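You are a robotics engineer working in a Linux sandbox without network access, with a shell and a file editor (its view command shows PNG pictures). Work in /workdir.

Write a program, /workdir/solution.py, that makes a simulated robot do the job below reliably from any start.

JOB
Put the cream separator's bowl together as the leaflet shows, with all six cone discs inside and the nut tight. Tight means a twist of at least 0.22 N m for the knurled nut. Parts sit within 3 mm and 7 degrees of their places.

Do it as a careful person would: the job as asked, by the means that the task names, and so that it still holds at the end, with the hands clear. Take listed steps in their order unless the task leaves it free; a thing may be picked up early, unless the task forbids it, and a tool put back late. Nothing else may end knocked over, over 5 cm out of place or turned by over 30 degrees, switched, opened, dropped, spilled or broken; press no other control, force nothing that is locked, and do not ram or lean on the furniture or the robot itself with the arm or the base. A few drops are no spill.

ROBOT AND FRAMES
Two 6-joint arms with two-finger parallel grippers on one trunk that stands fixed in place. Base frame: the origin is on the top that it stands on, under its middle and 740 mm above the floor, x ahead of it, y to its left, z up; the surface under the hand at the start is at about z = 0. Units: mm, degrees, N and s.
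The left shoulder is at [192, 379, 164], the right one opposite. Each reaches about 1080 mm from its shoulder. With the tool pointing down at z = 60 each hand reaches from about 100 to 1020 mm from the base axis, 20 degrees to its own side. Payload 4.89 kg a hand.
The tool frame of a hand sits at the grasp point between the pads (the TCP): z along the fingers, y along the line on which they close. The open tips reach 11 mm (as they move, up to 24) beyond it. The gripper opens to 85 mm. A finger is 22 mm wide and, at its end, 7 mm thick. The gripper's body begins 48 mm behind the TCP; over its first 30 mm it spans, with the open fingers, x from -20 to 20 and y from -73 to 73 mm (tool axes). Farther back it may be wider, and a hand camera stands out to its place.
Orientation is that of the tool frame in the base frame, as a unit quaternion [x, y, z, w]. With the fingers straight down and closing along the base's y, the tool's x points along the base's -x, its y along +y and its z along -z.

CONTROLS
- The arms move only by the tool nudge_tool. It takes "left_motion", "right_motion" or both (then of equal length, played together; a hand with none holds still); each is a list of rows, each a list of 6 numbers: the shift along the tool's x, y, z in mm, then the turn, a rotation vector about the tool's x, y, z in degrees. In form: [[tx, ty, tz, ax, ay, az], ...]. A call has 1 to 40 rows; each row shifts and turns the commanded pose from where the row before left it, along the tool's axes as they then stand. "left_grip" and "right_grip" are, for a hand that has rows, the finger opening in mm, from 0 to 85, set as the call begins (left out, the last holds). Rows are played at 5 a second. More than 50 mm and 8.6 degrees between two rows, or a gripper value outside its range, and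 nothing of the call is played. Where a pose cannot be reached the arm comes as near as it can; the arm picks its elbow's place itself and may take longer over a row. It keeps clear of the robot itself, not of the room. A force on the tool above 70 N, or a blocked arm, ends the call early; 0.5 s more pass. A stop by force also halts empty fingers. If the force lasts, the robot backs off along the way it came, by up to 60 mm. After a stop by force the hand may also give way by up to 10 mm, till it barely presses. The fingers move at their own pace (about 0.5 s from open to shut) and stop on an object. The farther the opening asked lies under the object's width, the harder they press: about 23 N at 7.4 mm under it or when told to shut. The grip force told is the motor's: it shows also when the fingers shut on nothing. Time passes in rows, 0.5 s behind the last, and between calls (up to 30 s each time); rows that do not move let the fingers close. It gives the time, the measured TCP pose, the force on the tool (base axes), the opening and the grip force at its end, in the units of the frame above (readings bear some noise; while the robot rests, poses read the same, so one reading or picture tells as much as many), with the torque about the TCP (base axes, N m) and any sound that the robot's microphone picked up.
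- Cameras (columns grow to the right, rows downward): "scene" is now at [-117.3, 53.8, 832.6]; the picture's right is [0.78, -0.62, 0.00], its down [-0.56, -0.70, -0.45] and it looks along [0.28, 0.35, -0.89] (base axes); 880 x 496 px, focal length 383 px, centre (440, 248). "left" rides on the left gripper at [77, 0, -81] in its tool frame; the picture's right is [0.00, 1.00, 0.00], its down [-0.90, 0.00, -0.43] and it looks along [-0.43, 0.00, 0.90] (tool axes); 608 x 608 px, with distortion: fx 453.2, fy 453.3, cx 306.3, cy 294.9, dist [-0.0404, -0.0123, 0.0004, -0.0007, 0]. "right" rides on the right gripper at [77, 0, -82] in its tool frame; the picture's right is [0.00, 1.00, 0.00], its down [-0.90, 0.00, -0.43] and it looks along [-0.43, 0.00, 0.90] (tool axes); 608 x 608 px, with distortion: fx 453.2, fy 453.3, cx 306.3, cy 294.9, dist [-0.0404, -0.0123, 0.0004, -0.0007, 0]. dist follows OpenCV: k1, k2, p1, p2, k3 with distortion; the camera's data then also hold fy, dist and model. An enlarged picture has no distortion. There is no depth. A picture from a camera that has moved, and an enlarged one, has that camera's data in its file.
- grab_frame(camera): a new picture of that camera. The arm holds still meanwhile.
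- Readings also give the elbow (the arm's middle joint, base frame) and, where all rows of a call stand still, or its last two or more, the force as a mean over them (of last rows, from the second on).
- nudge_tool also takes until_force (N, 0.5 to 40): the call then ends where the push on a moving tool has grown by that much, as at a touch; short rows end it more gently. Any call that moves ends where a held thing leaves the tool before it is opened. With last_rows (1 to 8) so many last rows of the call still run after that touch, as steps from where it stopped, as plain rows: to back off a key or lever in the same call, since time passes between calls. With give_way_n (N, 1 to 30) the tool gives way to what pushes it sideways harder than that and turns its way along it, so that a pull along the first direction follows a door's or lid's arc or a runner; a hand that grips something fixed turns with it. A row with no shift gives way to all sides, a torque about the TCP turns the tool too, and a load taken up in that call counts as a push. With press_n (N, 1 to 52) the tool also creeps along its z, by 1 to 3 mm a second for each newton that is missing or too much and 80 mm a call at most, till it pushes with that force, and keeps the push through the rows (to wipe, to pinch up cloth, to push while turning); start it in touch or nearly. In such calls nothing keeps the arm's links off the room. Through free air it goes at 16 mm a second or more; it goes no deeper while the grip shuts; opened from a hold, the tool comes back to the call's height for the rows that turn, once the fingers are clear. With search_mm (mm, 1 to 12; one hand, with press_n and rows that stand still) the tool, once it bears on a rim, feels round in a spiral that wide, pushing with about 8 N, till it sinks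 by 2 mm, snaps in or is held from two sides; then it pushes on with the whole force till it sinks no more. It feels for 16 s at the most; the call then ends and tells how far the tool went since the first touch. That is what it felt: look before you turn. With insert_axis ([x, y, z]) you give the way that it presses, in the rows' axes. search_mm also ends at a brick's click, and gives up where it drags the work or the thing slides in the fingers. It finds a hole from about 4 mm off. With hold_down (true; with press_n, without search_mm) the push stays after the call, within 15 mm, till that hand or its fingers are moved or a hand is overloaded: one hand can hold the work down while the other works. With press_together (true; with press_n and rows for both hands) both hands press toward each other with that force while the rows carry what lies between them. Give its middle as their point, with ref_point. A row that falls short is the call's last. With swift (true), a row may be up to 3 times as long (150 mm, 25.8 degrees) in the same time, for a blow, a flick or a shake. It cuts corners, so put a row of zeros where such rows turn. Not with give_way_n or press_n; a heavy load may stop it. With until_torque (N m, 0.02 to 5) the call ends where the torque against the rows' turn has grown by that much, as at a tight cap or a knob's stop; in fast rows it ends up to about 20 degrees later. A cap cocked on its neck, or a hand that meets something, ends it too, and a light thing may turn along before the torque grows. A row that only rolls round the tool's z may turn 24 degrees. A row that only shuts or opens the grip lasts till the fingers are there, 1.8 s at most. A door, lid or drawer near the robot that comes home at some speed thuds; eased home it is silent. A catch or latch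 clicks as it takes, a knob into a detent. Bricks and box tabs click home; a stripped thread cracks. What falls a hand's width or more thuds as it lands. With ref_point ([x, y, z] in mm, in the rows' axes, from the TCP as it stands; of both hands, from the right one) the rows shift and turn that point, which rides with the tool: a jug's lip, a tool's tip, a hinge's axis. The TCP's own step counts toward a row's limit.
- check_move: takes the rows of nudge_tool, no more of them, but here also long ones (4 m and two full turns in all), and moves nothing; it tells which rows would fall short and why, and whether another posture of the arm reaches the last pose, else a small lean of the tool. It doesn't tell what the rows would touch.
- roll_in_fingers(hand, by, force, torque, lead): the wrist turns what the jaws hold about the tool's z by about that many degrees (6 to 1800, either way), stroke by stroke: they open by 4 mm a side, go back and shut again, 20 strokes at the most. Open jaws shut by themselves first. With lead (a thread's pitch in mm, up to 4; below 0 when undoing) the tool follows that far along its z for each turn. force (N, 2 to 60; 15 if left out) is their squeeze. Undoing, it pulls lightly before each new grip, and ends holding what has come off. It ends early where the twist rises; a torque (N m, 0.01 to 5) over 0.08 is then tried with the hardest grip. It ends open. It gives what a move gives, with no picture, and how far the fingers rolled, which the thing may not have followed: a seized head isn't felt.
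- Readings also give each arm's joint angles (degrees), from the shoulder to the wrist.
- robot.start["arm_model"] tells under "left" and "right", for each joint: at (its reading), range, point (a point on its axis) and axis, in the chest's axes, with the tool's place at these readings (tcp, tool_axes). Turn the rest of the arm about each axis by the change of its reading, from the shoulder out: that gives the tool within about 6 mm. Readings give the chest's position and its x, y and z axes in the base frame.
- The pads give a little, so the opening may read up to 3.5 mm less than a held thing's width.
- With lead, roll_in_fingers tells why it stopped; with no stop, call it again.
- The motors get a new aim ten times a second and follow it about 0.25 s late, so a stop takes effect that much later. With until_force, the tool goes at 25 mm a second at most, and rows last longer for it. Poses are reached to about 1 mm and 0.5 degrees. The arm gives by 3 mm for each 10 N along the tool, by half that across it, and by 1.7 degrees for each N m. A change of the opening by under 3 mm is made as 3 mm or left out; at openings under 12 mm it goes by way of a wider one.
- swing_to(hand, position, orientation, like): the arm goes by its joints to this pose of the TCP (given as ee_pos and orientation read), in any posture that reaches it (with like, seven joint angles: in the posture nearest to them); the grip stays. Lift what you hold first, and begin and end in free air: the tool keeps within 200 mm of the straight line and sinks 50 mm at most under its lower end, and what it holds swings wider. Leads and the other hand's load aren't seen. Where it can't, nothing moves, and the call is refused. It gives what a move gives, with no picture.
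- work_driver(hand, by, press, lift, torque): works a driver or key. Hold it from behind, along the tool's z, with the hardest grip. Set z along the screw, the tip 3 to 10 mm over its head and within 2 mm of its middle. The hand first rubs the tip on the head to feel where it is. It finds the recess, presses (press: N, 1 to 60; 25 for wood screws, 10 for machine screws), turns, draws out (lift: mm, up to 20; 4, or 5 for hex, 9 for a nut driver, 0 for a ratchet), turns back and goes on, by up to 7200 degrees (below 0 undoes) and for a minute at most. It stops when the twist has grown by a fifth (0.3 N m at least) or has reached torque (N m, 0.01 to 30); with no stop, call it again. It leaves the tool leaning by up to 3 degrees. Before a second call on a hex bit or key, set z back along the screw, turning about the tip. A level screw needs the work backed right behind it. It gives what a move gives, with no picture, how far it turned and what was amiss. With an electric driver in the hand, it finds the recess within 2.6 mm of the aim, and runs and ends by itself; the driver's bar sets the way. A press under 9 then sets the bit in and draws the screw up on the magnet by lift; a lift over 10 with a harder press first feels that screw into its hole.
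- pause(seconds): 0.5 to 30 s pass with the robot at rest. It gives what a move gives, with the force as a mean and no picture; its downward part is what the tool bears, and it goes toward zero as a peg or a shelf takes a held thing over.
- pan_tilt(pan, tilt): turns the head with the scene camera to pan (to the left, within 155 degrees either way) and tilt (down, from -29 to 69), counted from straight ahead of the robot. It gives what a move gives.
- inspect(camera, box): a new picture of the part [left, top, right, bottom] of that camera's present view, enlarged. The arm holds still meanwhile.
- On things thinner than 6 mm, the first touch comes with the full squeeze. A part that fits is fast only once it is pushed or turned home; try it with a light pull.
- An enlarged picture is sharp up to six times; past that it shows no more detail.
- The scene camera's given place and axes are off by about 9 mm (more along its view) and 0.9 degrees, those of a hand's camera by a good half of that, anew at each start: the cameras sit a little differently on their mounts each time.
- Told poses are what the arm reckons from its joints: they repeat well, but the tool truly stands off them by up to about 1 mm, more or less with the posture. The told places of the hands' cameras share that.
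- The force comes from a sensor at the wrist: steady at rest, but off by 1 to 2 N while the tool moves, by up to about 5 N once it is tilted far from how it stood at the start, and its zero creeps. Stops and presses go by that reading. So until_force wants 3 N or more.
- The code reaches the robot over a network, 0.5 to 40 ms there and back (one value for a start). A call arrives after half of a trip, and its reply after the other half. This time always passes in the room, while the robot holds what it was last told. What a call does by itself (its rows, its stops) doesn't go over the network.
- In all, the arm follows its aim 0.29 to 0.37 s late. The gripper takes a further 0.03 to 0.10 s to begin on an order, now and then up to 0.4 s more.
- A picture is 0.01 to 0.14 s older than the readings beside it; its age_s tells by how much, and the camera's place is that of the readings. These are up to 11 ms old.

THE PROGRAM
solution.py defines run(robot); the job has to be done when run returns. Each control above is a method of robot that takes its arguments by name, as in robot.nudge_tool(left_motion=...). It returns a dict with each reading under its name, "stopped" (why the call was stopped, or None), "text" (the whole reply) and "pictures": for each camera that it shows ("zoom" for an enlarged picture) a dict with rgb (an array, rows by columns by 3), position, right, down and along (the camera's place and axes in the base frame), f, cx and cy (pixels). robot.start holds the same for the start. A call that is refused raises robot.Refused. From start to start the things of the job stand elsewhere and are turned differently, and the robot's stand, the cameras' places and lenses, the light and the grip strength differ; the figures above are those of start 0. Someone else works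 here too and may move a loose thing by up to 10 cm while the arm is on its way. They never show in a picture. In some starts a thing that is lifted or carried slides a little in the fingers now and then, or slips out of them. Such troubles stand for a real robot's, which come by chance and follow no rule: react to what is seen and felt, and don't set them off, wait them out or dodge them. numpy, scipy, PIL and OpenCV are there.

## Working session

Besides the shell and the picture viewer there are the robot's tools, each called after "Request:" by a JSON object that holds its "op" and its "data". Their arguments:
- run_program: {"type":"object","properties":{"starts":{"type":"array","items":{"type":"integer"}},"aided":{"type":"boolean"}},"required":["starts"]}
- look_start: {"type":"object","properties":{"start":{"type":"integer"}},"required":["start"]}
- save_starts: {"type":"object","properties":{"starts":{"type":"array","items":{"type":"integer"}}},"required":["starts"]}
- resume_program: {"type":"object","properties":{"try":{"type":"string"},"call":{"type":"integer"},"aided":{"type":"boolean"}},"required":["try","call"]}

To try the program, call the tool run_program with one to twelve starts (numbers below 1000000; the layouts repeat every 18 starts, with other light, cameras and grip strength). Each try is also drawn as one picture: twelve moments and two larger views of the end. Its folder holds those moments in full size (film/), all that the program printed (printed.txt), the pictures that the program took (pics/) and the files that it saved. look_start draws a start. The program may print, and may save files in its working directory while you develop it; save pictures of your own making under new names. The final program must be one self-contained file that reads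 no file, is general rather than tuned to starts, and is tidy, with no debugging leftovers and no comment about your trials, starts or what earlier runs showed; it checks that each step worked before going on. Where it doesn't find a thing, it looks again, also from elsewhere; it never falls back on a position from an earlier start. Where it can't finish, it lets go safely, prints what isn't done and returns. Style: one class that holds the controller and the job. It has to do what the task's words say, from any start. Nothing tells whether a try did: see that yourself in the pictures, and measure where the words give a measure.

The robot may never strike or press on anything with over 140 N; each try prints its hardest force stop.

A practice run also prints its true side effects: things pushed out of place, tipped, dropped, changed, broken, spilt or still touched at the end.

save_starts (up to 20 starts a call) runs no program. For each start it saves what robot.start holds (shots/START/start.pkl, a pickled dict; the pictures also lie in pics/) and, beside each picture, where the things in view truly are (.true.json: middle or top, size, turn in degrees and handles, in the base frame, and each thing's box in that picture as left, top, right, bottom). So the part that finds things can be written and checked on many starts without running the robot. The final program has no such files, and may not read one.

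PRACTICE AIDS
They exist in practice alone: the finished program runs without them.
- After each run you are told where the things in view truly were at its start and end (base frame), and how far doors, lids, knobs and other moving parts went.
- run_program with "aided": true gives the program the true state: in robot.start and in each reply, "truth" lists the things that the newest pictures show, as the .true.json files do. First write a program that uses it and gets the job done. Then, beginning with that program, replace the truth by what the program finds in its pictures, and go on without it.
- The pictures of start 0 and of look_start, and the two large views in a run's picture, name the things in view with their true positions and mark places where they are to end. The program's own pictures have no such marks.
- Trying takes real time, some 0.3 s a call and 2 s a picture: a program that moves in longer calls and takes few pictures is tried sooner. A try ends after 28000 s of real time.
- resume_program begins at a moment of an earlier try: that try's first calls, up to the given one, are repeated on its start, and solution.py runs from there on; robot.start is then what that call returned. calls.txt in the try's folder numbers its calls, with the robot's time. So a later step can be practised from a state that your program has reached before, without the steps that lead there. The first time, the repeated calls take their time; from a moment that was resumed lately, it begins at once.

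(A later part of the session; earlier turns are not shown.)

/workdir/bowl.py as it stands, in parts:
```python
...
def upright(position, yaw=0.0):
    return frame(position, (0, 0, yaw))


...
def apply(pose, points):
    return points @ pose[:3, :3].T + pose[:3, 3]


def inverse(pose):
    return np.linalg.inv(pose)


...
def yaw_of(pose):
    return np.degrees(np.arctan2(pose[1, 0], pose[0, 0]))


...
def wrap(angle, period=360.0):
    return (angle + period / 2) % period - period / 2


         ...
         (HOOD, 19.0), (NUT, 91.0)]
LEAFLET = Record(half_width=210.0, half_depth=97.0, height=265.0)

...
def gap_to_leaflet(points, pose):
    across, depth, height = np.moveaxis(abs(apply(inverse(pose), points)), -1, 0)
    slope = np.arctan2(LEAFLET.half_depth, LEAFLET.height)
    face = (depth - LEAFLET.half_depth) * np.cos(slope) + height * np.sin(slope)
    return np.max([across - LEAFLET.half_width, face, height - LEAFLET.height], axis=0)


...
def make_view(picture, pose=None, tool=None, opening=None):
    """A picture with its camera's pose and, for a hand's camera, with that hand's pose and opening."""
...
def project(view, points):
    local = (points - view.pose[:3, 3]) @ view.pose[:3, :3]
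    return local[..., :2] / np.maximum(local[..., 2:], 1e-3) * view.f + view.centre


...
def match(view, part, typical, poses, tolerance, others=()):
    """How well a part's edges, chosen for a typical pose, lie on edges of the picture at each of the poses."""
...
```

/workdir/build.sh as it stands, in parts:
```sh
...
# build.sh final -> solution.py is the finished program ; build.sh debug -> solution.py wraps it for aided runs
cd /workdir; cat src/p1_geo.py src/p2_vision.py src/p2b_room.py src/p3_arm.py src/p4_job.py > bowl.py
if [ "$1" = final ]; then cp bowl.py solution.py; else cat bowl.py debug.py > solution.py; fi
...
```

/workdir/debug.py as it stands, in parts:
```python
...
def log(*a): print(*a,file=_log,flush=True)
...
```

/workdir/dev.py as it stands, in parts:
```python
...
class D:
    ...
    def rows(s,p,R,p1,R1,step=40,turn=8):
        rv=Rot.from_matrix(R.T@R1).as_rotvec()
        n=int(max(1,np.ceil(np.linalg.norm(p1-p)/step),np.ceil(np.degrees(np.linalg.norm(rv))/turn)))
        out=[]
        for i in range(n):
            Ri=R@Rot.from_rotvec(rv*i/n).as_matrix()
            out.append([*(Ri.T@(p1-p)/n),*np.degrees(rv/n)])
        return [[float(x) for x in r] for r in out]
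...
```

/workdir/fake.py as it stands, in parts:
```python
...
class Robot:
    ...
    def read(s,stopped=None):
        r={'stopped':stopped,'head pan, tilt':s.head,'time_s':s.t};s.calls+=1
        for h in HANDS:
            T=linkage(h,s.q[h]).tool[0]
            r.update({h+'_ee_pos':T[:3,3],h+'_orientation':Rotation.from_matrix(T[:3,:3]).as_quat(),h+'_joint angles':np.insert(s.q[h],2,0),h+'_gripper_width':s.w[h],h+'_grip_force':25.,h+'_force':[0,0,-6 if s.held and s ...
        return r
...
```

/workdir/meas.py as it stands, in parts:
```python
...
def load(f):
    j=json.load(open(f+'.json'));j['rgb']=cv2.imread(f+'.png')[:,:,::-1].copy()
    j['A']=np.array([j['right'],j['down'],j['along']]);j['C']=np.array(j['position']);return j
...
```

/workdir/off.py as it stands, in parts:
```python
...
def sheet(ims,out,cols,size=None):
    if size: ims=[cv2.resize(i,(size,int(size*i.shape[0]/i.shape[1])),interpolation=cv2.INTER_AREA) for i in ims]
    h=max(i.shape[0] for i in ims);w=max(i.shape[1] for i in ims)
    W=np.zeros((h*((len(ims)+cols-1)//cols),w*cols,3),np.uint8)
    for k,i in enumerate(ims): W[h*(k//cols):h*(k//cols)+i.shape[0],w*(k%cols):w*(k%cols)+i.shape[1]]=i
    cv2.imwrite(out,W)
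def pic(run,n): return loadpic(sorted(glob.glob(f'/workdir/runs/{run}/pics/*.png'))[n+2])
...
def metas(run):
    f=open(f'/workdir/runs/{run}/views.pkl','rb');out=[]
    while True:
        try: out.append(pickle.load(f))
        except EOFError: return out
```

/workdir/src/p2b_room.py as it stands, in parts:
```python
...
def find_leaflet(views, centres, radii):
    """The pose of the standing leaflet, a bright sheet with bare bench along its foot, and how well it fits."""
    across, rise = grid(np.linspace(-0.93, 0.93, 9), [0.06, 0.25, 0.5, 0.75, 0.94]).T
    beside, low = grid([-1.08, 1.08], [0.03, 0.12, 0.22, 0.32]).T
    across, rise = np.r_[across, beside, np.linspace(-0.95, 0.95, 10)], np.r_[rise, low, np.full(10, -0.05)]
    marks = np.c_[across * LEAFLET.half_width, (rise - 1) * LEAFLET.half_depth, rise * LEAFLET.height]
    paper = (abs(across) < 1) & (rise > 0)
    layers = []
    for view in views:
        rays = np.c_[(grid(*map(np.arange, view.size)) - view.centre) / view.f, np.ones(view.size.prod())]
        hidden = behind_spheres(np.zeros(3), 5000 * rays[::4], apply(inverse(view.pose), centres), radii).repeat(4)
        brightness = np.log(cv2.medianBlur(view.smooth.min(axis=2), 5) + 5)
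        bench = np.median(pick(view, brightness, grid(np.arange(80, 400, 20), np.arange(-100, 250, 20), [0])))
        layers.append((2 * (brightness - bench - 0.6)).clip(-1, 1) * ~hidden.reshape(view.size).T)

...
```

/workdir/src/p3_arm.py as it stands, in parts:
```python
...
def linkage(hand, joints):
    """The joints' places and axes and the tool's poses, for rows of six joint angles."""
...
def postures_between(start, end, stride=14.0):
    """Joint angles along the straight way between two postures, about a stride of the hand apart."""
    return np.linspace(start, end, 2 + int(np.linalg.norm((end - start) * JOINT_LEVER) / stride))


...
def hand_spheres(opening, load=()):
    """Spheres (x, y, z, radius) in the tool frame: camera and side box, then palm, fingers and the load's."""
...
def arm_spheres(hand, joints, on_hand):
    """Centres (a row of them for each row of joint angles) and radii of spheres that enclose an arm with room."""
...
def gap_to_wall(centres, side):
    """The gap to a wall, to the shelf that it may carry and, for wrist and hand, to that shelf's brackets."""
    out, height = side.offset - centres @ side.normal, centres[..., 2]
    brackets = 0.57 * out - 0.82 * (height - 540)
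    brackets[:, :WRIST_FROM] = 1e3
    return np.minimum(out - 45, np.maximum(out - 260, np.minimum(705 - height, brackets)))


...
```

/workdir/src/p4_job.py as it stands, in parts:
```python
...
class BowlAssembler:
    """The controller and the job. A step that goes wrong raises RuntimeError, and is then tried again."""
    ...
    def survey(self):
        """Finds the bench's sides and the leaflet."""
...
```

Request:
{"op": "save_starts", "data": {"starts": [256,257,258,259,260,264,268,269,217,219,220,221,222,223,224,225,228,230,232,233]}}

```text
shots/256: start.pkl, pics/000_scene.true.json, pics/000_right.true.json, pics/000_left.true.json
shots/257: start.pkl, pics/000_scene.true.json, pics/000_right.true.json, pics/000_left.true.json
shots/258: start.pkl, pics/000_scene.true.json, pics/000_right.true.json, pics/000_left.true.json
shots/259: start.pkl, pics/000_scene.true.json, pics/000_right.true.json, pics/000_left.true.json
shots/260: start.pkl, pics/000_scene.true.json, pics/000_right.true.json, pics/000_left.true.json
shots/264: start.pkl, pics/000_scene.true.json, pics/000_right.true.json, pics/000_left.true.json
shots/268: start.pkl, pics/000_scene.true.json, pics/000_right.true.json, pics/000_left.true.json
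shots/269: start.pkl, pics/000_scene.true.json, pics/000_right.true.json, pics/000_left.true.json
shots/217: start.pkl, pics/000_scene.true.json, pics/000_right.true.json, pics/000_left.true.json
shots/219: start.pkl, pics/000_scene.true.json, pics/000_right.true.json, pics/000_left.true.json
shots/220: start.pkl, pics/000_scene.true.json, pics/000_right.true.json, pics/000_left.true.json
shots/221: start.pkl, pics/000_scene.true.json, pics/000_right.true.json, pics/000_left.true.json
shots/222: start.pkl, pics/000_scene.true.json, pics/000_right.true.json, pics/000_left.true.json
shots/223: start.pkl, pics/000_scene.true.json, pics/000_right.true.json, pics/000_left.true.json
shots/224: start.pkl, pics/000_scene.true.json, pics/000_right.true.json, pics/000_left.true.json
shots/225: start.pkl, pics/000_scene.true.json, pics/000_right.true.json, pics/000_left.true.json
shots/228: start.pkl, pics/000_scene.true.json, pics/000_right.true.json, pics/000_left.true.json
shots/230: start.pkl, pics/000_scene.true.json, pics/000_right.true.json, pics/000_left.true.json
shots/232: start.pkl, pics/000_scene.true.json, pics/000_right.true.json, pics/000_left.true.json
shots/233: start.pkl, pics/000_scene.true.json, pics/000_right.true.json, pics/000_left.true.json
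```

```bash
cd /workdir; ls runs | sed 's/_start/ /' | awk '{a[$1]=a[$1]" "$2} END{for(k in a)print k":"a[k]}' | sort | tail -8
cat > surv.py <<'E'
# survey from a real run's first pictures, against the truth
import sys,pickle,glob,os
exec(compile(''.join(open(f'/workdir/src/{f}.py').read() for f in ('p1_geo','p2_vision','p2b_room','p3_arm','p4_job')),'bowl','exec'))
from off import pic,metas,sheet
np.set_printoptions(precision=1,suppress=True,linewidth=200)
LAY=pickle.load(open('/workdir/layouts.pkl','rb'))
class Rb:
    class Refused(Exception): pass
    def __init__(s,run):
        s.n=int(run.split('start')[1]);s.start=pickle.load(open(f'/workdir/shots/{s.n}/start.pkl','rb'));s.run=run;s.k=0
    def pan_tilt(s,pan,tilt): return {'head pan, tilt':(pan,tilt)}
    def grab_frame(s,camera): s.k+=1;return {'pictures':{'scene':pic(s.run,s.k)}}
def surveyed(run):
    c=BowlAssembler(Rb(run));c.survey();return c
if __name__=='__main__':
  for run in sys.argv[1:]:
    run=os.path.basename(run)
    if not os.path.exists(f"shots/{run.split('start')[1]}"): continue
    c=surveyed(run);t=[t for t in LAY[c.robot.n%18] if t['name']=='leaflet'][0]
    print(run,'L',c.robot.n%18,'leaflet err',c.leaflet[:2,3]-t['centre'][:2],'dyaw %.1f'%wrap(yaw_of(c.leaflet)-t['yaw'],180),[(round(float(np.degrees(np.arctan2(s.normal[1],s.normal[0])))),round(float(s.offset)),int(s.wall)) for s in c.sides],flush=True)
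E
python3 surv.py runs/030_* runs/028_*
```

```text
023: 22
024: 22
025: 198 199 200 202 208 211
026: 208
027: 211
028: 217 219 220 221 222 223 224 225 228 230 232 233
029: 234 235 236 239 244 245 246 249
030: 256 257 258 259 260 264 268 269
030_start256 L 4 leaflet err [14.  3.] dyaw 0.3 [(46, 1151, 0), (136, 316, 0), (-134, 333, 0), (-44, 577, 1)]
030_start257 L 5 leaflet err [ 7.  -5.3] dyaw 1.2 [(45, 1167, 1), (135, 325, 0), (-135, 325, 0), (-45, 566, 1)]
030_start258 L 6 leaflet err [-28.  -7.] dyaw 0.2 [(45, 1099, 1), (135, 325, 0), (-135, 325, 0), (-45, 550, 1)]
030_start259 L 7 leaflet err [-4.  16.1] dyaw 0.0 [(45, 1134, 1), (135, 325, 0), (-135, 325, 0), (-45, 521, 1)]
030_start260 L 8 leaflet err [-18. -16.] dyaw 1.5 [(42, 1130, 1), (132, 339, 0), (-138, 315, 0), (-48, 549, 1)]
030_start264 L 12 leaflet err [-10.   6.] dyaw -0.6 [(45, 1088, 0), (135, 325, 0), (-135, 325, 0), (-45, 555, 1)]
030_start268 L 16 leaflet err [ 1.3 -2.3] dyaw -0.2 [(46, 1134, 1), (136, 319, 0), (-134, 330, 0), (-44, 557, 1)]
030_start269 L 17 leaflet err [-4. -7.] dyaw -0.0 [(44, 1086, 1), (134, 328, 0), (-136, 322, 0), (-45, 544, 1)]
028_start217 L 1 leaflet err [-32.  -9.] dyaw 1.3 [(44, 1108, 1), (134, 330, 0), (-136, 319, 0), (-46, 540, 1)]
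028_start219 L 3 leaflet err [-12.4   0.7] dyaw -0.3 [(1, 770, 1), (91, 881, 1), (-179, 75, 0), (-89, 569, 0)]
028_start220 L 4 leaflet err [-21.4 -18.1] dyaw -0.7 [(44, 1092, 1), (134, 330, 0), (-136, 319, 0), (-46, 540, 1)]
028_start221 L 5 leaflet err [ 4.3 14.7] dyaw 0.0 [(50, 1118, 1), (140, 310, 0), (-130, 353, 0), (-40, 535, 1)]
028_start222 L 6 leaflet err [ 6. -7.] dyaw 0.4 [(45, 1139, 1), (135, 325, 0), (-135, 325, 0), (-45, 563, 1)]
028_start223 L 7 leaflet err [-3.1  2.6] dyaw -1.0 [(44, 1153, 1), (134, 328, 0), (-136, 322, 0), (-45, 552, 1)]
028_start224 L 8 leaflet err [  8. -10.] dyaw -0.3 [(44, 1148, 1), (134, 333, 0), (-136, 316, 0), (-47, 560, 1)]
028_start225 L 9 leaflet err [-2.6 -8.3] dyaw -0.4 [(49, 1107, 0), (139, 300, 0), (-131, 348, 0), (-41, 557, 1)]
028_start228 L 12 leaflet err [  1.  -19.3] dyaw -0.3 [(45, 1128, 1), (135, 325, 0), (-135, 325, 0), (-45, 566, 1)]
028_start230 L 14 leaflet err [ -0.8 -10.4] dyaw -1.1 [(46, 1102, 1), (136, 322, 0), (-135, 328, 0), (-44, 550, 1)]
028_start232 L 16 leaflet err [-12.8  14.2] dyaw -0.9 [(45, 1171, 1), (135, 336, 0), (-135, 325, 0), (-45, 556, 1)]
028_start233 L 17 leaflet err [-26.   2.] dyaw -0.3 [(45, 1052, 1), (135, 328, 0), (-135, 325, 0), (-45, 516, 1)]
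```

```bash
cd /workdir; cat > /tmp/a.py <<'E'
import sys;sys.path.insert(0,'/workdir')
from surv import *
run='030_start259';c=surveyed(run)
last=None
for m in metas(run):
    for t in m['truth']:
        if t['name']=='leaflet':
            k=(t['centre'],t['yaw'])
            if k!=last: print(m['n'],t);last=k
P=np.array([[160,-30,90,60,90,79],[68,-21,100,79,90,37],[38,5,80,85,90,30],[32,21,74,95,90,-16]],float)
L=upright((504,37,0),-124)
for a,b in zip(P[1:],P[2:]):
    q=postures_between(a,b,40);C,R=arm_spheres('left',q,hand_spheres(12))
    for T,cc in zip(linkage('left',q).tool,C):
        g=gap_to_leaflet(cc,L)-R;w=gap_to_wall(cc,c.sides[3])-R
        print(T[:3,3],'true leaflet gap %.0f sphere %d'%(g.min(),g.argmin()),'est %.0f'%(gap_to_leaflet(cc,c.leaflet)-R).min(),'wall %.0f %d'%(w.min(),w.argmin()))
E
python3 /tmp/a.py; grep -n "#342\|#566\|#565\|#564" runs/030_start259/log.txt | cut -c1-400
```

```text
1 {'name': 'leaflet', 'centre': [504.0, 37.0, 133.0], 'size': [420.0, 193.0, 265.0], 'yaw': -124.0, 'tilt': 0, 'foot_top_z': [0.0, 265.0]}
133 {'name': 'leaflet', 'centre': [495.0, 39.0, 133.0], 'size': [420.0, 193.0, 265.0], 'yaw': -126.0, 'tilt': 0, 'foot_top_z': [0.0, 265.0]}
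207 {'name': 'leaflet', 'centre': [519.0, 15.0, 150.0], 'size': [420.0, 193.0, 265.0], 'yaw': -126.0, 'tilt': 12, 'foot_top_z': [0.0, 301.0]}
210 {'name': 'leaflet', 'centre': [513.0, 30.0, 133.0], 'size': [420.0, 193.0, 265.0], 'yaw': -131.0, 'tilt': 0, 'foot_top_z': [0.0, 265.0]}
793:  #342 t924.2 (12) l rows39  [529.3, -34.9, 289.3] [ 32.  21.  74.  94.  90. -13.] F [-1.3, -0.2, 1.1] Tz -0.01 w 11.9 0.0 row 39 (left hand): the force on the tool passed its limit at 70 N (the readings are from after the stop) ['stops so far: 1, the hardest at 70 N']
1203:  #564 t1685.5 (11) r rows22  [117.1, -114.0, 330.3] [  54.  -30.  114.   84.   90. -156.] F [0.6, -0.8, 0.6] Tz -0.02 w 11.9 0.1  ['stops so far: 1, the hardest at 70 N']
1204:  #565 pic209 (1) right 
1212:  #566 t1708.0 (33) l rows32  [594.6, 84.0, 303.5] [  20.   17.   76.   94.   90. -131.] F [-1.2, 0.1, 0.4] Tz -0.03 w 46.2 0.1 row 3 (left hand): the held thing left the tool ['stops so far: 1, the hardest at 70 N']Traceback (most recent call last):
  File "/tmp/a.py", line 15, in <module>
    g=gap_to_leaflet(cc,L)-R;w=gap_to_wall(cc,c.sides[3])-R
                               ~~~~~~~~~~~^^^^^^^^^^^^^^^
  File "bowl", line 640, in gap_to_wall
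IndexError: too many indices for array: array is 1-dimensional, but 2 were indexed
```

```bash
cd /workdir; sed -i 's/gap_to_wall(cc,c.sides\[3\])-R/gap_to_wall(cc[None],c.sides[3])[0]-R/' /tmp/a.py; python3 /tmp/a.py | tail -n +5; grep -n "pic13[0-3]\|pic20[3-9]\|pic210" runs/030_start259/log.txt | cut -c1-100;  sed -n '1180,1212p' runs/030_start259/log.txt | cut -c1-250
```

```text
[ 60.3  61.5 393.6] true leaflet gap 370 sphere 40 est 359 wall 201 41
[ 87.1  44.9 396. ] true leaflet gap 342 sphere 40 est 330 wall 179 32
[115.7  29.9 397.7] true leaflet gap 312 sphere 40 est 301 wall 148 32
[146.   16.8 398.4] true leaflet gap 282 sphere 40 est 271 wall 118 32
[177.8   5.6 398.4] true leaflet gap 252 sphere 40 est 241 wall 87 32
[211.2  -3.3 397.4] true leaflet gap 221 sphere 40 est 210 wall 57 32
[245.8  -9.9 395.6] true leaflet gap 191 sphere 40 est 188 wall 28 32
[281.5 -14.  392.9] true leaflet gap 168 sphere 43 est 157 wall 4 33
[318.1 -15.5 389.3] true leaflet gap 138 sphere 43 est 126 wall 1 33
[355.4 -14.4 384.9] true leaflet gap 107 sphere 43 est 96 wall 5 33
[393.2 -10.4 379.5] true leaflet gap 88 sphere 48 est 88 wall -1 33
[393.2 -10.4 379.5] true leaflet gap 88 sphere 48 est 88 wall -1 33
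[421.8 -18.  363.2] true leaflet gap 71 sphere 43 est 71 wall -2 33
[450.3 -24.2 345.5] true leaflet gap 53 sphere 43 est 53 wall -2 33
[478.6 -29.  326.4] true leaflet gap 34 sphere 43 est 34 wall 1 33
[506.6 -32.4 306.1] true leaflet gap 32 sphere 44 est 44 wall 5 33
[534.1 -34.3 284.6] true leaflet gap 46 sphere 44 est 58 wall 10 33
896:  #401 pic130 (1) scene [389, 265, 655, 415]
899:  #403 pic131 (1) scene [225, 122, 491, 272]
901:  #404 pic132 (2) scene [348, 305, 614, 455]
904:  #406 pic133 (1) right 
1177:  #549 pic203 (1) scene [348, 346, 614, 496]
1180:  #551 pic204 (1) left 
1183:  #553 pic205 (1) scene [307, 204, 573, 354]
1191:  #556 pic206 (1) left 
1198:  #561 pic207 (1) left 
1201:  #563 pic208 (1) scene [430, 142, 696, 292]
1204:  #565 pic209 (1) right 
1217:  #569 pic210 (1) scene [184, 285, 450, 435]
  #551 pic204 (1) left 
NOTE base(282,254,0)2.00 missing ['nut']
  #552 pan_tilt {'pan': 60, 'tilt': 52} None
  #553 pic205 (1) scene [307, 204, 573, 354]
NOTE base(282,254,0)2.00 missing ['nut']
PLAN left False [[5, 8, 83, 92, 90, -67], [48, 14, 76, 90, 90, -67], [57, 20, 71, 91, 90, -54], [54, 29, 64, 93, 90, -3]] 0.2s
PLAN right True None 6.9s
PLAN right True None 6.3s
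PLAN right True [[41, -32, 114, 82, 90, 40], [58, -25, 126, 101, 90, 0]] 0.0s
  #554 t1656.5 (18) r rows13  [110.5, -91.4, 234.0] [ 58. -25. 126. 100.  90.   0.] F [1.1, -0.3, 1.8] Tz 0.01 w 11.9 0.1  ['stops so far: 1, the hardest at 70 N']
  #555 t1661.9 (6) l rows24  [359.1, -225.5, 270.9] [54. 29. 64. 93. 90. -3.] F [-2.2, -0.7, 0.4] Tz -0.04 w 47.9 0.2  ['stops so far: 1, the hardest at 70 N']
  #556 pic206 (1) left 
NOTE base(282,254,0)2.00 missing ['nut']
PLAN left False [[54, 29, 64, 93, 90, -3], [57, 20, 71, 91, 90, -18], [48, 14, 76, 90, 90, -3], [16, 8, 83, 91, 90, -49], [18, 8, 79, 87, 90, -46], [22, 25, 73, 97, 90, -140]] 0.6s
  #557 t1673.3 (15) l rows40  [628.4, 47.0, 261.8] [  22.   25.   72.   97.   90. -140.] F [-1.6, 2.3, 9.2] Tz 0.26 w 54.1 10.1  ['stops so far: 1, the hardest at 70 N']
  #558 t1674.1 (1) l rows1  [628.4, 47.0, 261.8] [  22.   25.   72.   97.   90. -140.] F [-1.6, 2.2, 9.0] Tz 0.26 w 54.1 10.3  ['stops so far: 1, the hardest at 70 N']
  #559 t1675.0 (1) l rows1  [627.9, 47.4, 261.0] [  22.   24.   72.   97.   90. -140.] F [-2.0, 0.7, 11.8] Tz 0.29 w 54.4 11.2  ['stops so far: 1, the hardest at 70 N']
  #560 t1676.5 (3) l rows1  [628.8, 46.9, 260.0] [  22.   25.   72.   97.   90. -140.] F [-1.2, 0.6, 15.5] Tz 0.51 w 55.1 18.2  ['stops so far: 1, the hardest at 70 N']
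  #561 pic207 (1) left 
NOTE base(282,254,0)2.00 missing ['nut']
  #562 pan_tilt {'pan': 20, 'tilt': 63} None
  #563 pic208 (1) scene [430, 142, 696, 292]
NOTE base(282,254,0)2.00 missing ['nut']
  #564 t1685.5 (11) r rows22  [117.1, -114.0, 330.3] [  54.  -30.  114.   84.   90. -156.] F [0.6, -0.8, 0.6] Tz -0.02 w 11.9 0.1  ['stops so far: 1, the hardest at 70 N']
  #565 pic209 (1) right 
NOTE base(282,254,0)2.00 missing ['nut']
PLAN left False [[22, 25, 72, 97, 90, -140], [23, 14, 78, 93, 90, -21], [48, 14, 76, 90, 90, -62], [66, 41, 48, 89, 90, -21]] 0.3s
PLAN right True None 5.4s
PLAN right True None 4.2s
PLAN right True None 4.7s
PLAN right True None 4.6s
PLAN left True [[22, 25, 72, 97, 90, -140], [18, 8, 79, 87, 90, -119], [17, -4, 88, 85, 90, -140], [23, -5, 87, 82, 90, -140], [64, -12, 30, 18, 90, 0]] 0.6s
  #566 t1708.0 (33) l rows32  [594.6, 84.0, 303.5] [  20.   17.   76.   94.   90. -131.] F [-1.2, 0.1, 0.4] Tz -0.03 w 46.2 0.1 row 3 (left hand): the held thing left the tool ['stops so far: 1, the hardest at 70 N']
```

```bash
cd /workdir; cat > /tmp/b.py <<'E'
import sys;sys.path.insert(0,'/workdir')
from surv import *
import re
for d in sorted(glob.glob('runs/02[5-9]_*')+glob.glob('runs/030_*')):
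    n=int(d.split('start')[1]);t=[t for t in LAY[n%18] if t['name']=='leaflet'][0];L=upright((*t['centre'][:2],0),t['yaw'])
    if (apply(inverse(L),np.zeros(3)))[1]>0: L=L@upright((0,0,0),180)
    best={}
    for l in open(d+'/log.txt'):
        m=re.match(r'  #(\d+) t\S+ \(\d+\) ([lr]) rows.*?\] \[([^\]]*)\] F .* w (\S+) ',l)
        if not m: continue
        h={'l':'left','r':'right'}[m[2]];q=np.array(m[3].split(),float)
        C,R=arm_spheres(h,q,hand_spheres(float(m[4])));P=apply(inverse(L),C[0])
        dd=abs(P-[0,0,132.5])-[210,96.5,132.5];g=np.linalg.norm(dd.clip(0),axis=1)+dd.max(1).clip(None,0)-R
        k=g.argmin();side='front' if P[k,1]<0 else 'back'
        if g[k]<best.get(side,(25,))[0]: best[side]=(round(g[k]),int(m[1]),int(k),P[k].round().tolist(),float(R[k]))
    if best: print(d[5:],best)
E
python3 /tmp/b.py
```

```text
025_start199 {'front': (-30, 237, 38, [207.0, -92.0, 215.0], 27.0)}
025_start200 {'front': (-1, 126, 24, [-153.0, -143.0, 286.0], 52.0)}
025_start202 {'front': (-19, 86, 24, [213.0, -101.0, 297.0], 52.0)}
025_start208 {'front': (-5, 132, 24, [-108.0, -139.0, 286.0], 52.0)}
025_start211 {'front': (18, 95, 24, [66.0, -165.0, 280.0], 52.0)}Traceback (most recent call last):
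  File "/tmp/b.py", line 8, in <module>
    for l in open(d+'/log.txt'):
             ~~~~^^^^^^^^^^^^^^
FileNotFoundError: [Errno 2] No such file or directory: 'runs/026_start208/log.txt'
```

```bash
cd /workdir; python3 - <<'E'
from off import *
ims=[pic('030_start259',n)['rgb'][:,:,::-1] for n in (206,207,209)]
sheet(ims,'pics/l.png',3,430)
E
```

```text
(no output)
```

View /workdir/pics/l.png

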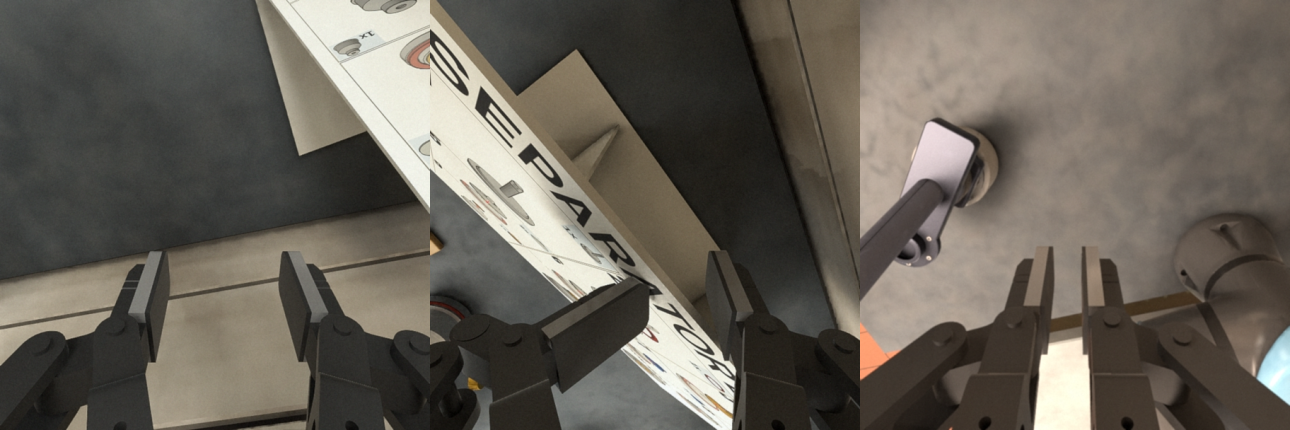

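```bash
cd /workdir; cat > /tmp/c.py <<'E'
import sys;sys.path.insert(0,'/workdir')
from surv import *
ims=[]
for run,ns in (('030_start259',(1,3,206)),('030_start268',(1,3)),('028_start219',(3,))):
    n=int(run.split('start')[1]);t=[t for t in LAY[n%18] if t['name']=='leaflet'][0]
    for k in ns:
        if k==206: t=dict(centre=[495,39],yaw=-126)
        L=upright((*t['centre'][:2],0),t['yaw'])
        if (apply(inverse(L),np.zeros(3)))[1]>0: L=L@upright((0,0,0),180)
        v=make_view(pic(run,k));im=v.image.clip(0,255).astype(np.uint8)[:,:,::-1].copy()
        def line(a,b,col):
            p=project(v,apply(L,np.linspace(a,b,40)))
            for u in p: cv2.circle(im,tuple(np.rint(u.clip(-999,1999)*16).astype(int).tolist()),10,col,-1,cv2.LINE_AA,4)
        for y,z,col in ((-96,0,(0,255,0)),(96,0,(0,255,0)),(0,265,(0,0,255)),(48,265,(255,0,0)),(96,265,(0,255,255))): line((-210,y,z),(210,y,z),col)
        if k!=206:
            c=project(v,apply(L,np.array([0,0,130.]))).astype(int);x0=np.clip(c[0]-140,0,600);y0=np.clip(c[1]-140,0,216);im=im[y0:y0+280,x0:x0+280]
        ims.append(cv2.resize(im,(500,500),interpolation=cv2.INTER_CUBIC))
sheet(ims,'pics/l.png',3)
E
python3 /tmp/c.py
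```

```text
(no output)
```

View /workdir/pics/l.png

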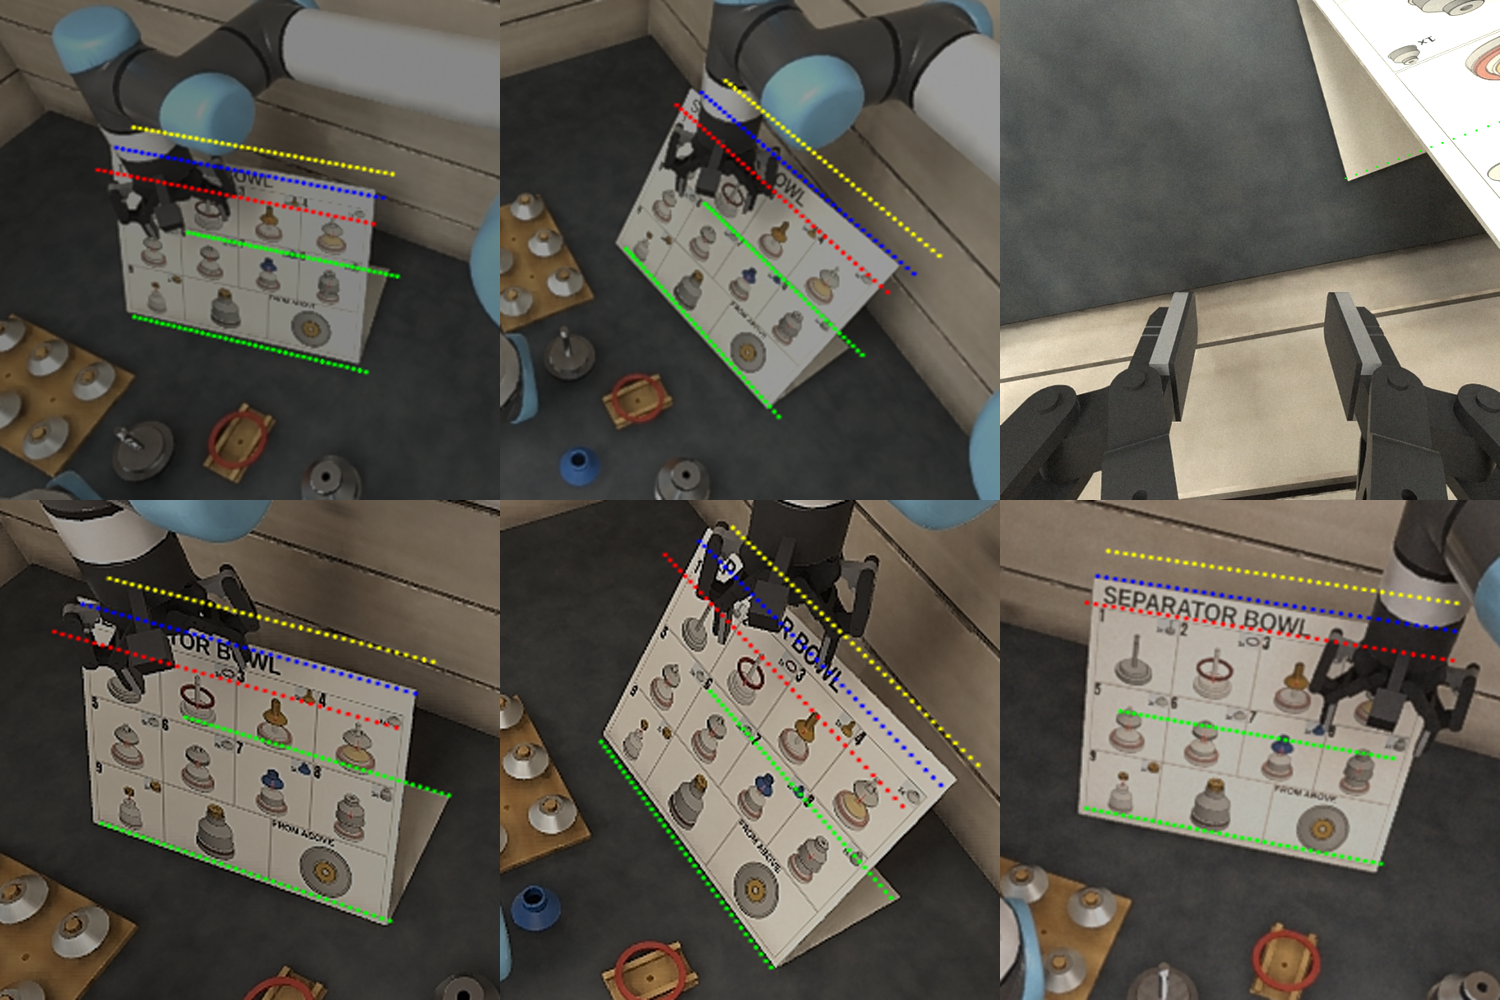

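```bash
cd /workdir; python3 - <<'E'
p='src/p1_geo.py';s=open(p).read()
s=s.replace("LEAFLET = Record(half_width=210.0, half_depth=97.0, height=265.0)","LEAFLET = Record(half_width=210.0, half_depth=97.0, height=265.0, lean=np.radians(30))")
s=s.replace("""    across, depth, height = np.moveaxis(abs(apply(inverse(pose), points)), -1, 0)
    slope = np.arctan2(LEAFLET.half_depth, LEAFLET.height)
    face = (depth - LEAFLET.half_depth) * np.cos(slope) + height * np.sin(slope)
    return np.max([across - LEAFLET.half_width, face, height - LEAFLET.height], axis=0)
""","""    \"\"\"The gap to the leaflet: a board that leans back, along its pose's y, over its foot plate.\"\"\"
    across, depth, height = np.moveaxis(apply(inverse(pose), points), -1, 0)
    face = height * np.sin(LEAFLET.lean) - (depth + LEAFLET.half_depth) * np.cos(LEAFLET.lean)
    return np.max([abs(across) - LEAFLET.half_width, face, depth - LEAFLET.half_depth, height - LEAFLET.height], axis=0)
""");open(p,'w').write(s)
p='src/p2b_room.py';s=open(p).read()
s=s.replace("""    marks = np.c_[across * LEAFLET.half_width, (rise - 1) * LEAFLET.half_depth, rise * LEAFLET.height]
""","""    heights = rise * LEAFLET.height
    marks = np.c_[across * LEAFLET.half_width, heights * np.tan(LEAFLET.lean) - LEAFLET.half_depth, heights]
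""");open(p,'w').write(s)
E
python3 surv.py runs/030_* runs/028_* | cut -c1-70; awk '/^STEP 2/{exit} 1' runs/030_start256/log.txt | grep -v "      fit\|NOTE\|scene" | sed -n '30,200p' | cut -c1-220
```

```text
  #27 pic14 (1) right 
LOCATE disc carrier [358.2 152.8   0. ] lean 0.0 yaw 28.4 | err [ 6.2 -4.2 -0.5] tilt 0 dyaw 13.4
   solve err 0.21 [352.2 156.9  -0. ]
   solve err 0.25 [352.2 156.9  -0. ]
MOUNT [-0.8 -0.4 -8.4] [0.73, -0.4, -0.04]
  #28 t61.2 (8) r rows18  [292.2, -8.9, 150.0] [ 22.  -5. 145. 161.  49. 120.] F [2.0, 0.9, -1.6] Tz 0.21 w 22.4 0.1  
  #29 pic15 (1) right 
LOCATE sealing ring [246.7 119.   14. ] lean 0.0 yaw -0.0 | err [-0.3  1.  -0.5] tilt 0 
  #30 t64.5 (4) r rows6  [285.0, 108.2, 75.0] [ 39.  23. 134. 190.  57. 139.] F [1.1, -0.3, -1.0] Tz 0.1 w 22.4 0.1  
  #31 t66.8 (3) r rows1 {'until_force': 5} [284.9, 108.4, 36.6] [ 39.  30. 135. 197.  57. 139.] F [1.7, 0.5, -0.9] Tz 0.2 w 22.4 0.1  
  #32 t68.0 (2) r rows2  [282.4, 108.5, 37.2] [ 39.  30. 135. 196.  56. 138.] F [-4.4, -0.8, 0.2] Tz 0.45 w 13.6 39.0  
TROUBLE the fingers shut on 14 mm, not on the sealing ring | truth [('separator', [140.0, 316.0, 52.0], 0), ('cone disc', [345.0, 382.0, 36.0], 0), ('cone disc', [413.0, 450.0, 36.0], 0), ('cone disc', [481.0, 518.0, 36.
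  #33 t69.8 (2) r rows2  [282.4, 108.5, 37.2] [ 39.  30. 135. 196.  56. 138.] F [1.6, 0.7, -0.9] Tz 0.16 w 26.0 0.0  
  #34 t71.5 (2) r rows5  [285.3, 108.7, 190.2] [ 39.   6. 130. 168.  57. 139.] F [1.5, 0.0, -1.4] Tz 0.11 w 26.0 0.0  
STEP 1 sealing ring call 34
TAKE right sealing ring [246.7 119.   14. ]
  #35 t74.7 (3) r rows7  [284.4, -3.7, 149.5] [ 24.  -5. 146. 163.  50. 122.] F [1.3, 0.3, -1.3] Tz 0.13 w 21.9 0.1  
  #36 pic16 (1) right 
LOCATE sealing ring [247.3 118.8  14. ] lean 0.0 yaw -0.0 | err [ 0.3  0.8 -0.5] tilt 0 
  #37 t77.7 (3) r rows6  [285.4, 108.7, 74.8] [ 39.  23. 134. 190.  57. 139.] F [1.4, -0.3, -1.3] Tz 0.15 w 21.9 0.1  
  #38 t79.9 (2) r rows1 {'until_force': 5} [285.6, 108.8, 37.3] [ 39.  30. 135. 197.  57. 139.] F [1.3, 0.0, -0.5] Tz 0.13 w 21.9 0.1  
  #39 t81.2 (2) r rows2  [282.3, 108.6, 37.7] [ 39.  30. 135. 196.  56. 138.] F [-7.8, -1.4, 1.7] Tz 0.51 w 12.1 38.3  
TROUBLE the fingers shut on 12 mm, not on the sealing ring | truth [('separator', [140.0, 316.0, 52.0], 0), ('cone disc', [345.0, 382.0, 36.0], 0), ('cone disc', [413.0, 450.0, 36.0], 0), ('cone disc', [481.0, 518.0, 36.
  #40 t83.6 (3) r rows2  [282.5, 108.4, 39.2] [ 39.  29. 135. 196.  56. 138.] F [1.2, 0.0, -1.1] Tz 0.12 w 24.0 0.0  
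  #41 t85.3 (2) r rows5  [285.4, 108.1, 190.6] [ 39.   5. 130. 168.  57. 139.] F [1.2, 0.8, -1.4] Tz 0.11 w 24.0 0.0  
STEP 1 sealing ring call 41
TAKE right sealing ring [247.3 118.8  14. ]
  #42 t88.5 (3) r rows7  [240.9, -9.5, 150.6] [ 35.  -6. 153. 187.  66. 154.] F [1.9, 0.4, -1.7] Tz 0.16 w 20.7 0.0  
  #43 pic17 (1) right 
LOCATE sealing ring [244.8 118.9  14. ] lean 0.0 yaw -0.0 | err [-0.2  0.9 -0.5] tilt 0 
  #44 t91.2 (3) r rows6  [276.3, 96.4, 75.1] [ 46.  24. 138. 205.  74. 163.] F [2.1, -0.4, -2.0] Tz 0.22 w 20.7 0.1  
  #45 t93.6 (3) r rows1 {'until_force': 5} [277.1, 96.2, 39.1] [ 46.  31. 138. 212.  74. 163.] F [1.7, -0.1, -1.5] Tz 0.16 w 20.7 0.0 row 1 (right hand): TOUCH 
  #46 t94.9 (2) r rows2  [277.1, 96.2, 39.1] [ 46.  31. 138. 212.  74. 163.] F [1.8, -0.2, -1.8] Tz 0.17 w 6.5 37.8  
  #47 t97.0 (4) r rows7  [277.5, 96.6, 149.0] [ 46.  10. 136. 189.  73. 162.] F [2.0, 0.0, -1.7] Tz 0.16 w 6.5 37.6  
PLAN left True [[0, 15, 84, 99, 90, 0], [112, -30, 90, 60, 90, 0]] 0.0s
  #48 t103.8 (13) l rows30  [-149.7, 260.4, 485.8] [112. -30.  90.  60.  90.   0.] F [0.0, -0.1, 0.5] Tz 0.01 w 85.2 0.1  
  #49 t105.7 (4) r rows6  [191.8, 219.3, 150.7] [ 55.  20. 120. 176.  60. 145.] F [1.2, 0.0, -0.6] Tz 0.11 w 6.5 37.6  
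  #50 pic18 (1) right 
LOAD moved [-2.1 -5.4  1.2] [ 1.5  2.6 -0.1] sealing ring [153.3 217.  126.9] lean 3.2 yaw 29.9 | err [-0.5  0.   0.4] tilt 2 
BOWL base [139.8 316.7   0. ] lean 0.0 yaw 0.0 | err [-0.2  0.7 -0.5] tilt 0 
  #51 t108.0 (4) r rows6  [176.5, 319.3, 151.8] [ 63.  30. 104. 174.  67. 150.] F [0.8, -0.1, -0.7] Tz 0.06 w 6.5 37.7  
  #52 t111.5 (7) r rows3 {'until_force': 5} [176.8, 319.5, 91.8] [ 63.  36. 106. 182.  67. 150.] F [1.1, 0.3, -0.5] Tz 0.09 w 6.8 38.1 row 3 (right hand): TOUCH 
TROUBLE the sealing ring stuck 41 mm above its place | truth [('separator', [140.0, 316.0, 52.0], 0), ('cone disc', [345.0, 382.0, 36.0], 0), ('cone disc', [413.0, 450.0, 36.0], 0), ('cone disc', [481.0, 518.0, 36.0], 0)
  #53 t112.9 (3) r rows4  [176.3, 320.1, 191.1] [ 63.  26. 102. 169.  67. 150.] F [0.9, -0.3, -1.6] Tz 0.08 w 6.8 37.9  
STEP 1 sealing ring call 53
  #54 t114.7 (3) r rows5  [199.6, 220.3, 153.1] [ 56.  20. 120. 176.  62. 144.] F [1.3, -0.1, -0.3] Tz 0.12 w 6.8 38.0  
  #55 pic19 (1) right 
LOAD moved [-0.4 -0.9  2.1] [ 9.   1.1 -0.4] sealing ring [162.7 216.9 129.3] lean 8.9 yaw 29.7 | err [-0.1 -0.4  0.7] tilt 7 
BOWL base [139.6 316.8   0. ] lean 0.0 yaw 0.0 | err [-0.4  0.8 -0.5] tilt 0 
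  #56 t116.2 (3) r rows3  [200.5, 234.3, 153.3] [ 60.  20. 114. 166.  72. 141.] F [1.6, 0.1, -0.7] Tz 0.12 w 6.8 37.5  
  #57 pic20 (1) right 
LOAD moved [ 0.   0.  -0.3] [-0.6  0.4  0.1] sealing ring [166.3 227.5 126.1] lean 1.0 yaw 30.1 | err [ 0.3 -0.5 -0.4] tilt 3 
BOWL base [140.1 316.7   0. ] lean 0.0 yaw 0.0 | err [ 0.1  0.7 -0.5] tilt 0 
  #58 t118.5 (4) r rows5  [173.8, 323.2, 152.9] [ 66.  29. 100. 164.  75. 147.] F [0.6, -0.2, -0.8] Tz 0.06 w 6.8 37.8  
  #59 t121.7 (6) r rows3 {'until_force': 5} [174.3, 323.5, 97.6] [ 66.  34. 102. 171.  75. 147.] F [0.8, 0.3, -1.0] Tz 0.06 w 6.8 37.7 row 2 (right hand): TOUCH 
TROUBLE the sealing ring stuck 47 mm above its place | truth [('separator', [140.0, 316.0, 52.0], 0), ('cone disc', [345.0, 382.0, 36.0], 0), ('cone disc', [413.0, 450.0, 36.0], 0), ('cone disc', [481.0, 518.0, 36.0], 0)
  #60 t123.0 (3) r rows3  [174.5, 322.6, 191.2] [ 66.  26.  98. 159.  75. 147.] F [1.4, -0.3, -0.3] Tz 0.09 w 6.8 38.1  
  #61 t123.9 (2) r rows1  [173.7, 323.8, 190.2] [ 66.  26.  98. 159.  75. 147.] F [1.8, -0.4, -0.8] Tz 0.13 w 6.8 38.0  
PLAN right False [[66, 26, 98, 159, 75, 147], [72, 25, 97, 148, 118, -148], [72, 28, 99, 154, 118, -148]] 0.1s
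  #62 t132.8 (17) r rows40  [256.8, 249.7, 193.2] [  72.   25.   97.  148.  119. -148.] F [1.0, 0.3, -1.8] Tz 0.0 w 6.8 38.2  
  #63 t133.9 (3) r rows2  [258.0, 249.6, 152.7] [  72.   28.   99.  154.  119. -148.] F [1.2, -0.1, -1.1] Tz 0.05 w 6.8 38.0  
  #64 pic21 (1) right 
LOAD moved [-0.1 -0.  -0. ] [ 3.4 -1.4 -0. ] sealing ring [240.4 279.9 125.5] lean 3.8 yaw -40.3 | err [ 0.3 -0.2  0. ] tilt 3 
  #65 t135.5 (3) r rows2  [259.1, 250.5, 152.9] [  71.   28.   97.  148.  116. -148.] F [1.3, -0.5, -1.7] Tz 0.09 w 6.8 37.9  
  #66 t141.6 (12) r rows3 {'until_force': 5} [259.6, 249.9, 27.3] [  71.   40.  101.  165.  116. -148.] F [1.2, 0.0, -0.3] Tz 0.03 w 6.8 37.8 row 3 (right hand): TOUCH 
  #67 t142.9 (2) r rows2  [259.8, 250.1, 27.6] [  71.   40.  101.  164.  115. -148.] F [1.0, 0.1, 1.1] Tz -0.03 w 13.6 0.0  
  #68 t144.6 (2) r rows5  [260.1, 251.0, 189.9] [  71.   25.   95.  144.  115. -148.] F [1.4, 0.3, -1.2] Tz 0.01 w 13.9 0.1  
STEP 1 sealing ring call 68
TAKE right base [140.1 316.7   0. ]
  #69 t150.1 (6) r rows19  [150.3, 290.2, 168.6] [ 69.  27.  87. 125.  80. -41.] F [0.8, 0.5, 0.6] Tz 0.04 w 26.0 0.1  
  #70 pic22 (1) right 
LOCATE base [140.8 316.3   0. ] lean 0.0 yaw 0.0 | err [ 0.8  0.3 -0.5] tilt 0 
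  #71 t152.1 (2) r rows4  [141.9, 313.4, 150.1] [ 70.  31.  84. 126.  80. -39.] F [0.6, -0.2, 1.2] Tz 0.02 w 26.0 0.1  
  #72 t155.9 (4) r rows2 {'until_force': 5} [141.8, 313.0, 72.5] [ 70.  36.  89. 136.  80. -39.] F [0.3, 0.3, 0.5] Tz 0.01 w 26.0 0.0  
  #73 t157.2 (2) r rows2  [141.8, 313.1, 72.5] [ 70.  36.  89. 136.  80. -39.] F [0.4, 0.5, 0.9] Tz -0.01 w 11.6 38.8  
  #74 t159.3 (4) r rows7  [141.5, 313.1, 198.7] [ 70.  28.  81. 120.  80. -39.] F [0.4, -0.5, -5.5] Tz -0.01 w 11.6 39.3  
  #75 t169.5 (18) r rows16  [218.4, -22.7, 198.1] [ 47. -15. 130. 129.  84. -23.] F [0.8, 0.0, -5.9] Tz 0.02 w 11.6 38.7  
  #76 pic23 (1) right 
  #77 t171.2 (3) r rows2  [218.5, -22.7, 198.1] [ 47. -15. 130. 129.  84. -23.] F [1.0, 0.1, -5.9] Tz 0.03 w 11.6 38.8  
  #78 t177.2 (10) r rows3 {'until_force': 5} [218.0, -22.9, 76.5] [ 46.  -1. 141. 154.  84. -23.] F [0.5, 0.0, -4.7] Tz 0.02 w 11.6 38.7 row 3 (right hand): TOUCH 
  #79 t178.4 (2) r rows2  [218.0, -22.9, 76.5] [ 46.  -1. 141. 154.  84. -23.] F [0.9, 0.1, -0.1] Tz 0.03 w 24.0 0.0  
  #80 t179.9 (2) r rows4  [217.7, -24.1, 190.4] [ 46. -15. 131. 130.  84. -23.] F [1.1, 0.3, -0.1] Tz 0.02 w 24.0 0.0  
TAKE right sealing ring [240.4 279.6   0. ]
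  #81 t184.5 (4) r rows19  [104.5, 242.0, 150.5] [ 89.  32.  89. 122. 135. -91.] F [0.8, -0.3, -2.2] Tz 0.04 w 21.2 0.0  
  #82 pic24 (1) right 
LOCATE sealing ring [241.5 278.8   0. ] lean 0.0 yaw -0.0 | err [ 0.5 -0.2 -0.5] tilt 0 
  #83 t187.6 (3) r rows7  [231.5, 240.8, 63.3] [  78.   40.   95.  146.  134. -106.] F [0.7, -0.4, -1.1] Tz 0.07 w 21.2 0.1  
  #84 t189.8 (2) r rows1 {'until_force': 5} [231.6, 241.2, 25.3] [  78.   44.   96.  150.  134. -106.] F [0.9, -0.5, -1.8] Tz 0.07 w 21.2 0.1  
  #85 t191.1 (2) r rows2  [231.6, 241.2, 25.3] [  78.   44.   96.  150.  134. -106.] F [1.3, -0.5, -1.4] Tz 0.07 w 6.5 38.1  
  #86 t193.2 (4) r rows7  [231.3, 241.0, 151.4] [  78.   32.   92.  136.  134. -106.] F [0.4, -0.9, -2.5] Tz 0.09 w 6.5 37.5  
PLAN right False [[78, 32, 92, 136, 134, -106], [78, 23, 80, 115, 134, -106], [71, 33, 77, 67, 107, -18]] 0.1s
  #87 t198.0 (9) r rows20  [171.9, 88.7, 151.1] [ 71.  33.  77.  67. 107. -18.] F [-1.7, -2.3, 1.1] Tz 0.24 w 6.5 37.9  
  #88 pic25 (1) right 
LOAD moved [-0.1  0.4  0.7] [ 0.3  0.2 -0. ] sealing ring [210.7  82.3 126.6] lean 0.5 yaw -84.8 | err [0.7 0.3 0.1] tilt 0 
BOWL base [219.9 -18.8   0. ] lean 0.0 yaw -40.1 | err [-0.1 -0.8 -0.5] tilt 0 
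  #89 t200.3 (4) r rows6  [181.6, -12.5, 150.6] [ 66.  20.  96.  75. 110. -21.] F [-1.8, -1.9, 1.2] Tz 0.25 w 6.5 38.2  
  #90 t205.0 (9) r rows3 {'until_force': 5} [181.6, -12.2, 51.0] [ 66.  28. 102.  88. 110. -21.] F [-1.3, -2.0, 0.8] Tz 0.2 w 6.5 37.9  
  #91 t206.3 (2) r rows2  [181.7, -12.2, 51.0] [ 66.  28. 102.  88. 110. -22.] F [-1.8, -1.6, 1.2] Tz 0.24 w 13.9 0.0  
  #92 t207.8 (2) r rows4  [181.4, -12.6, 190.3] [ 66.  18.  93.  70. 110. -22.] F [-1.6, -1.6, 0.3] Tz 0.19 w 13.9 0.1  
  #93 t210.9 (4) r rows12  [219.9, -19.3, 189.6] [  50.   -7.  120.  113.   90. -105.] F [0.6, -0.1, 0.4] Tz -0.02 w 13.9 0.1  
  #94 pic26 (1) right 
BOWL base [219.2 -18.    0. ] lean 0.0 yaw -40.1 | err [-0.8 -0.  -0.5] tilt 0 
  #95 t214.3 (3) r rows10  [219.2, -17.8, 189.4] [  50.   -7.  120.  113.   90. -165.] F [0.6, 0.2, 0.1] Tz -0.02 w 13.9 0.0  
  #96 pic27 (1) right 
BOWL base [219.8 -17.9   0. ] lean 0.0 yaw -40.1 | err [-0.2  0.1 -0.5] tilt 0 
SEAT True want 14.0 sealing ring [219.8 -17.9  14.4] lean 0.0 yaw -40.1 | err [-0.2  0.1 -0.1] tilt 0 
ONBOWL [('separator', 0.0, 0), ('sealing r', 14.0, 0)]Traceback (most recent call last):
  File "/workdir/surv.py", line 19, in <module>
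    c=surveyed(run);t=[t for t in LAY[c.robot.n%18] if t['name']=='leaflet'][0]
  File "/workdir/surv.py", line 14, in surveyed
    c=BowlAssembler(Rb(run));c.survey();return c
                             ~~~~~~~~^^
  File "bowl", line 975, in survey
  File "bowl", line 442, in find_leaflet
AttributeError: 'types.SimpleNamespace' object has no attribute 'lean'
```

```bash
cd /workdir; grep -n "LEAFLET" src/*.py; ls -la src
```

```text
src/p2_vision.py:52:LEAFLET = Record(half_width=210.0, half_depth=97.0, height=265.0)
src/p2_vision.py:105:    slope = np.arctan2(LEAFLET.half_depth, LEAFLET.height)
src/p2_vision.py:106:    face = (depth - LEAFLET.half_depth) * np.cos(slope) + height * np.sin(slope)
src/p2_vision.py:107:    return np.max([across - LEAFLET.half_width, face, height - LEAFLET.height], axis=0)
src/p2b_room.py:42:    heights = rise * LEAFLET.height
src/p2b_room.py:43:    marks = np.c_[across * LEAFLET.half_width, heights * np.tan(LEAFLET.lean) - LEAFLET.half_depth, heights]
total 104
drwxr-xr-x 2 agent agent  4096 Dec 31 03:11 .
drwxr-xr-x 9 agent agent  4096 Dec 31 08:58 ..
-rw-r--r-- 1 agent agent  2310 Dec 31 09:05 p1_geo.py
-rw-r--r-- 1 agent agent 17814 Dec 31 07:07 p2_vision.py
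-rw-r--r-- 1 agent agent  4213 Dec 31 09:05 p2b_room.py
-rw-r--r-- 1 agent agent  9850 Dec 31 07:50 p3_arm.py
-rw-r--r-- 1 agent agent 49402 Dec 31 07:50 p4_job.py
```

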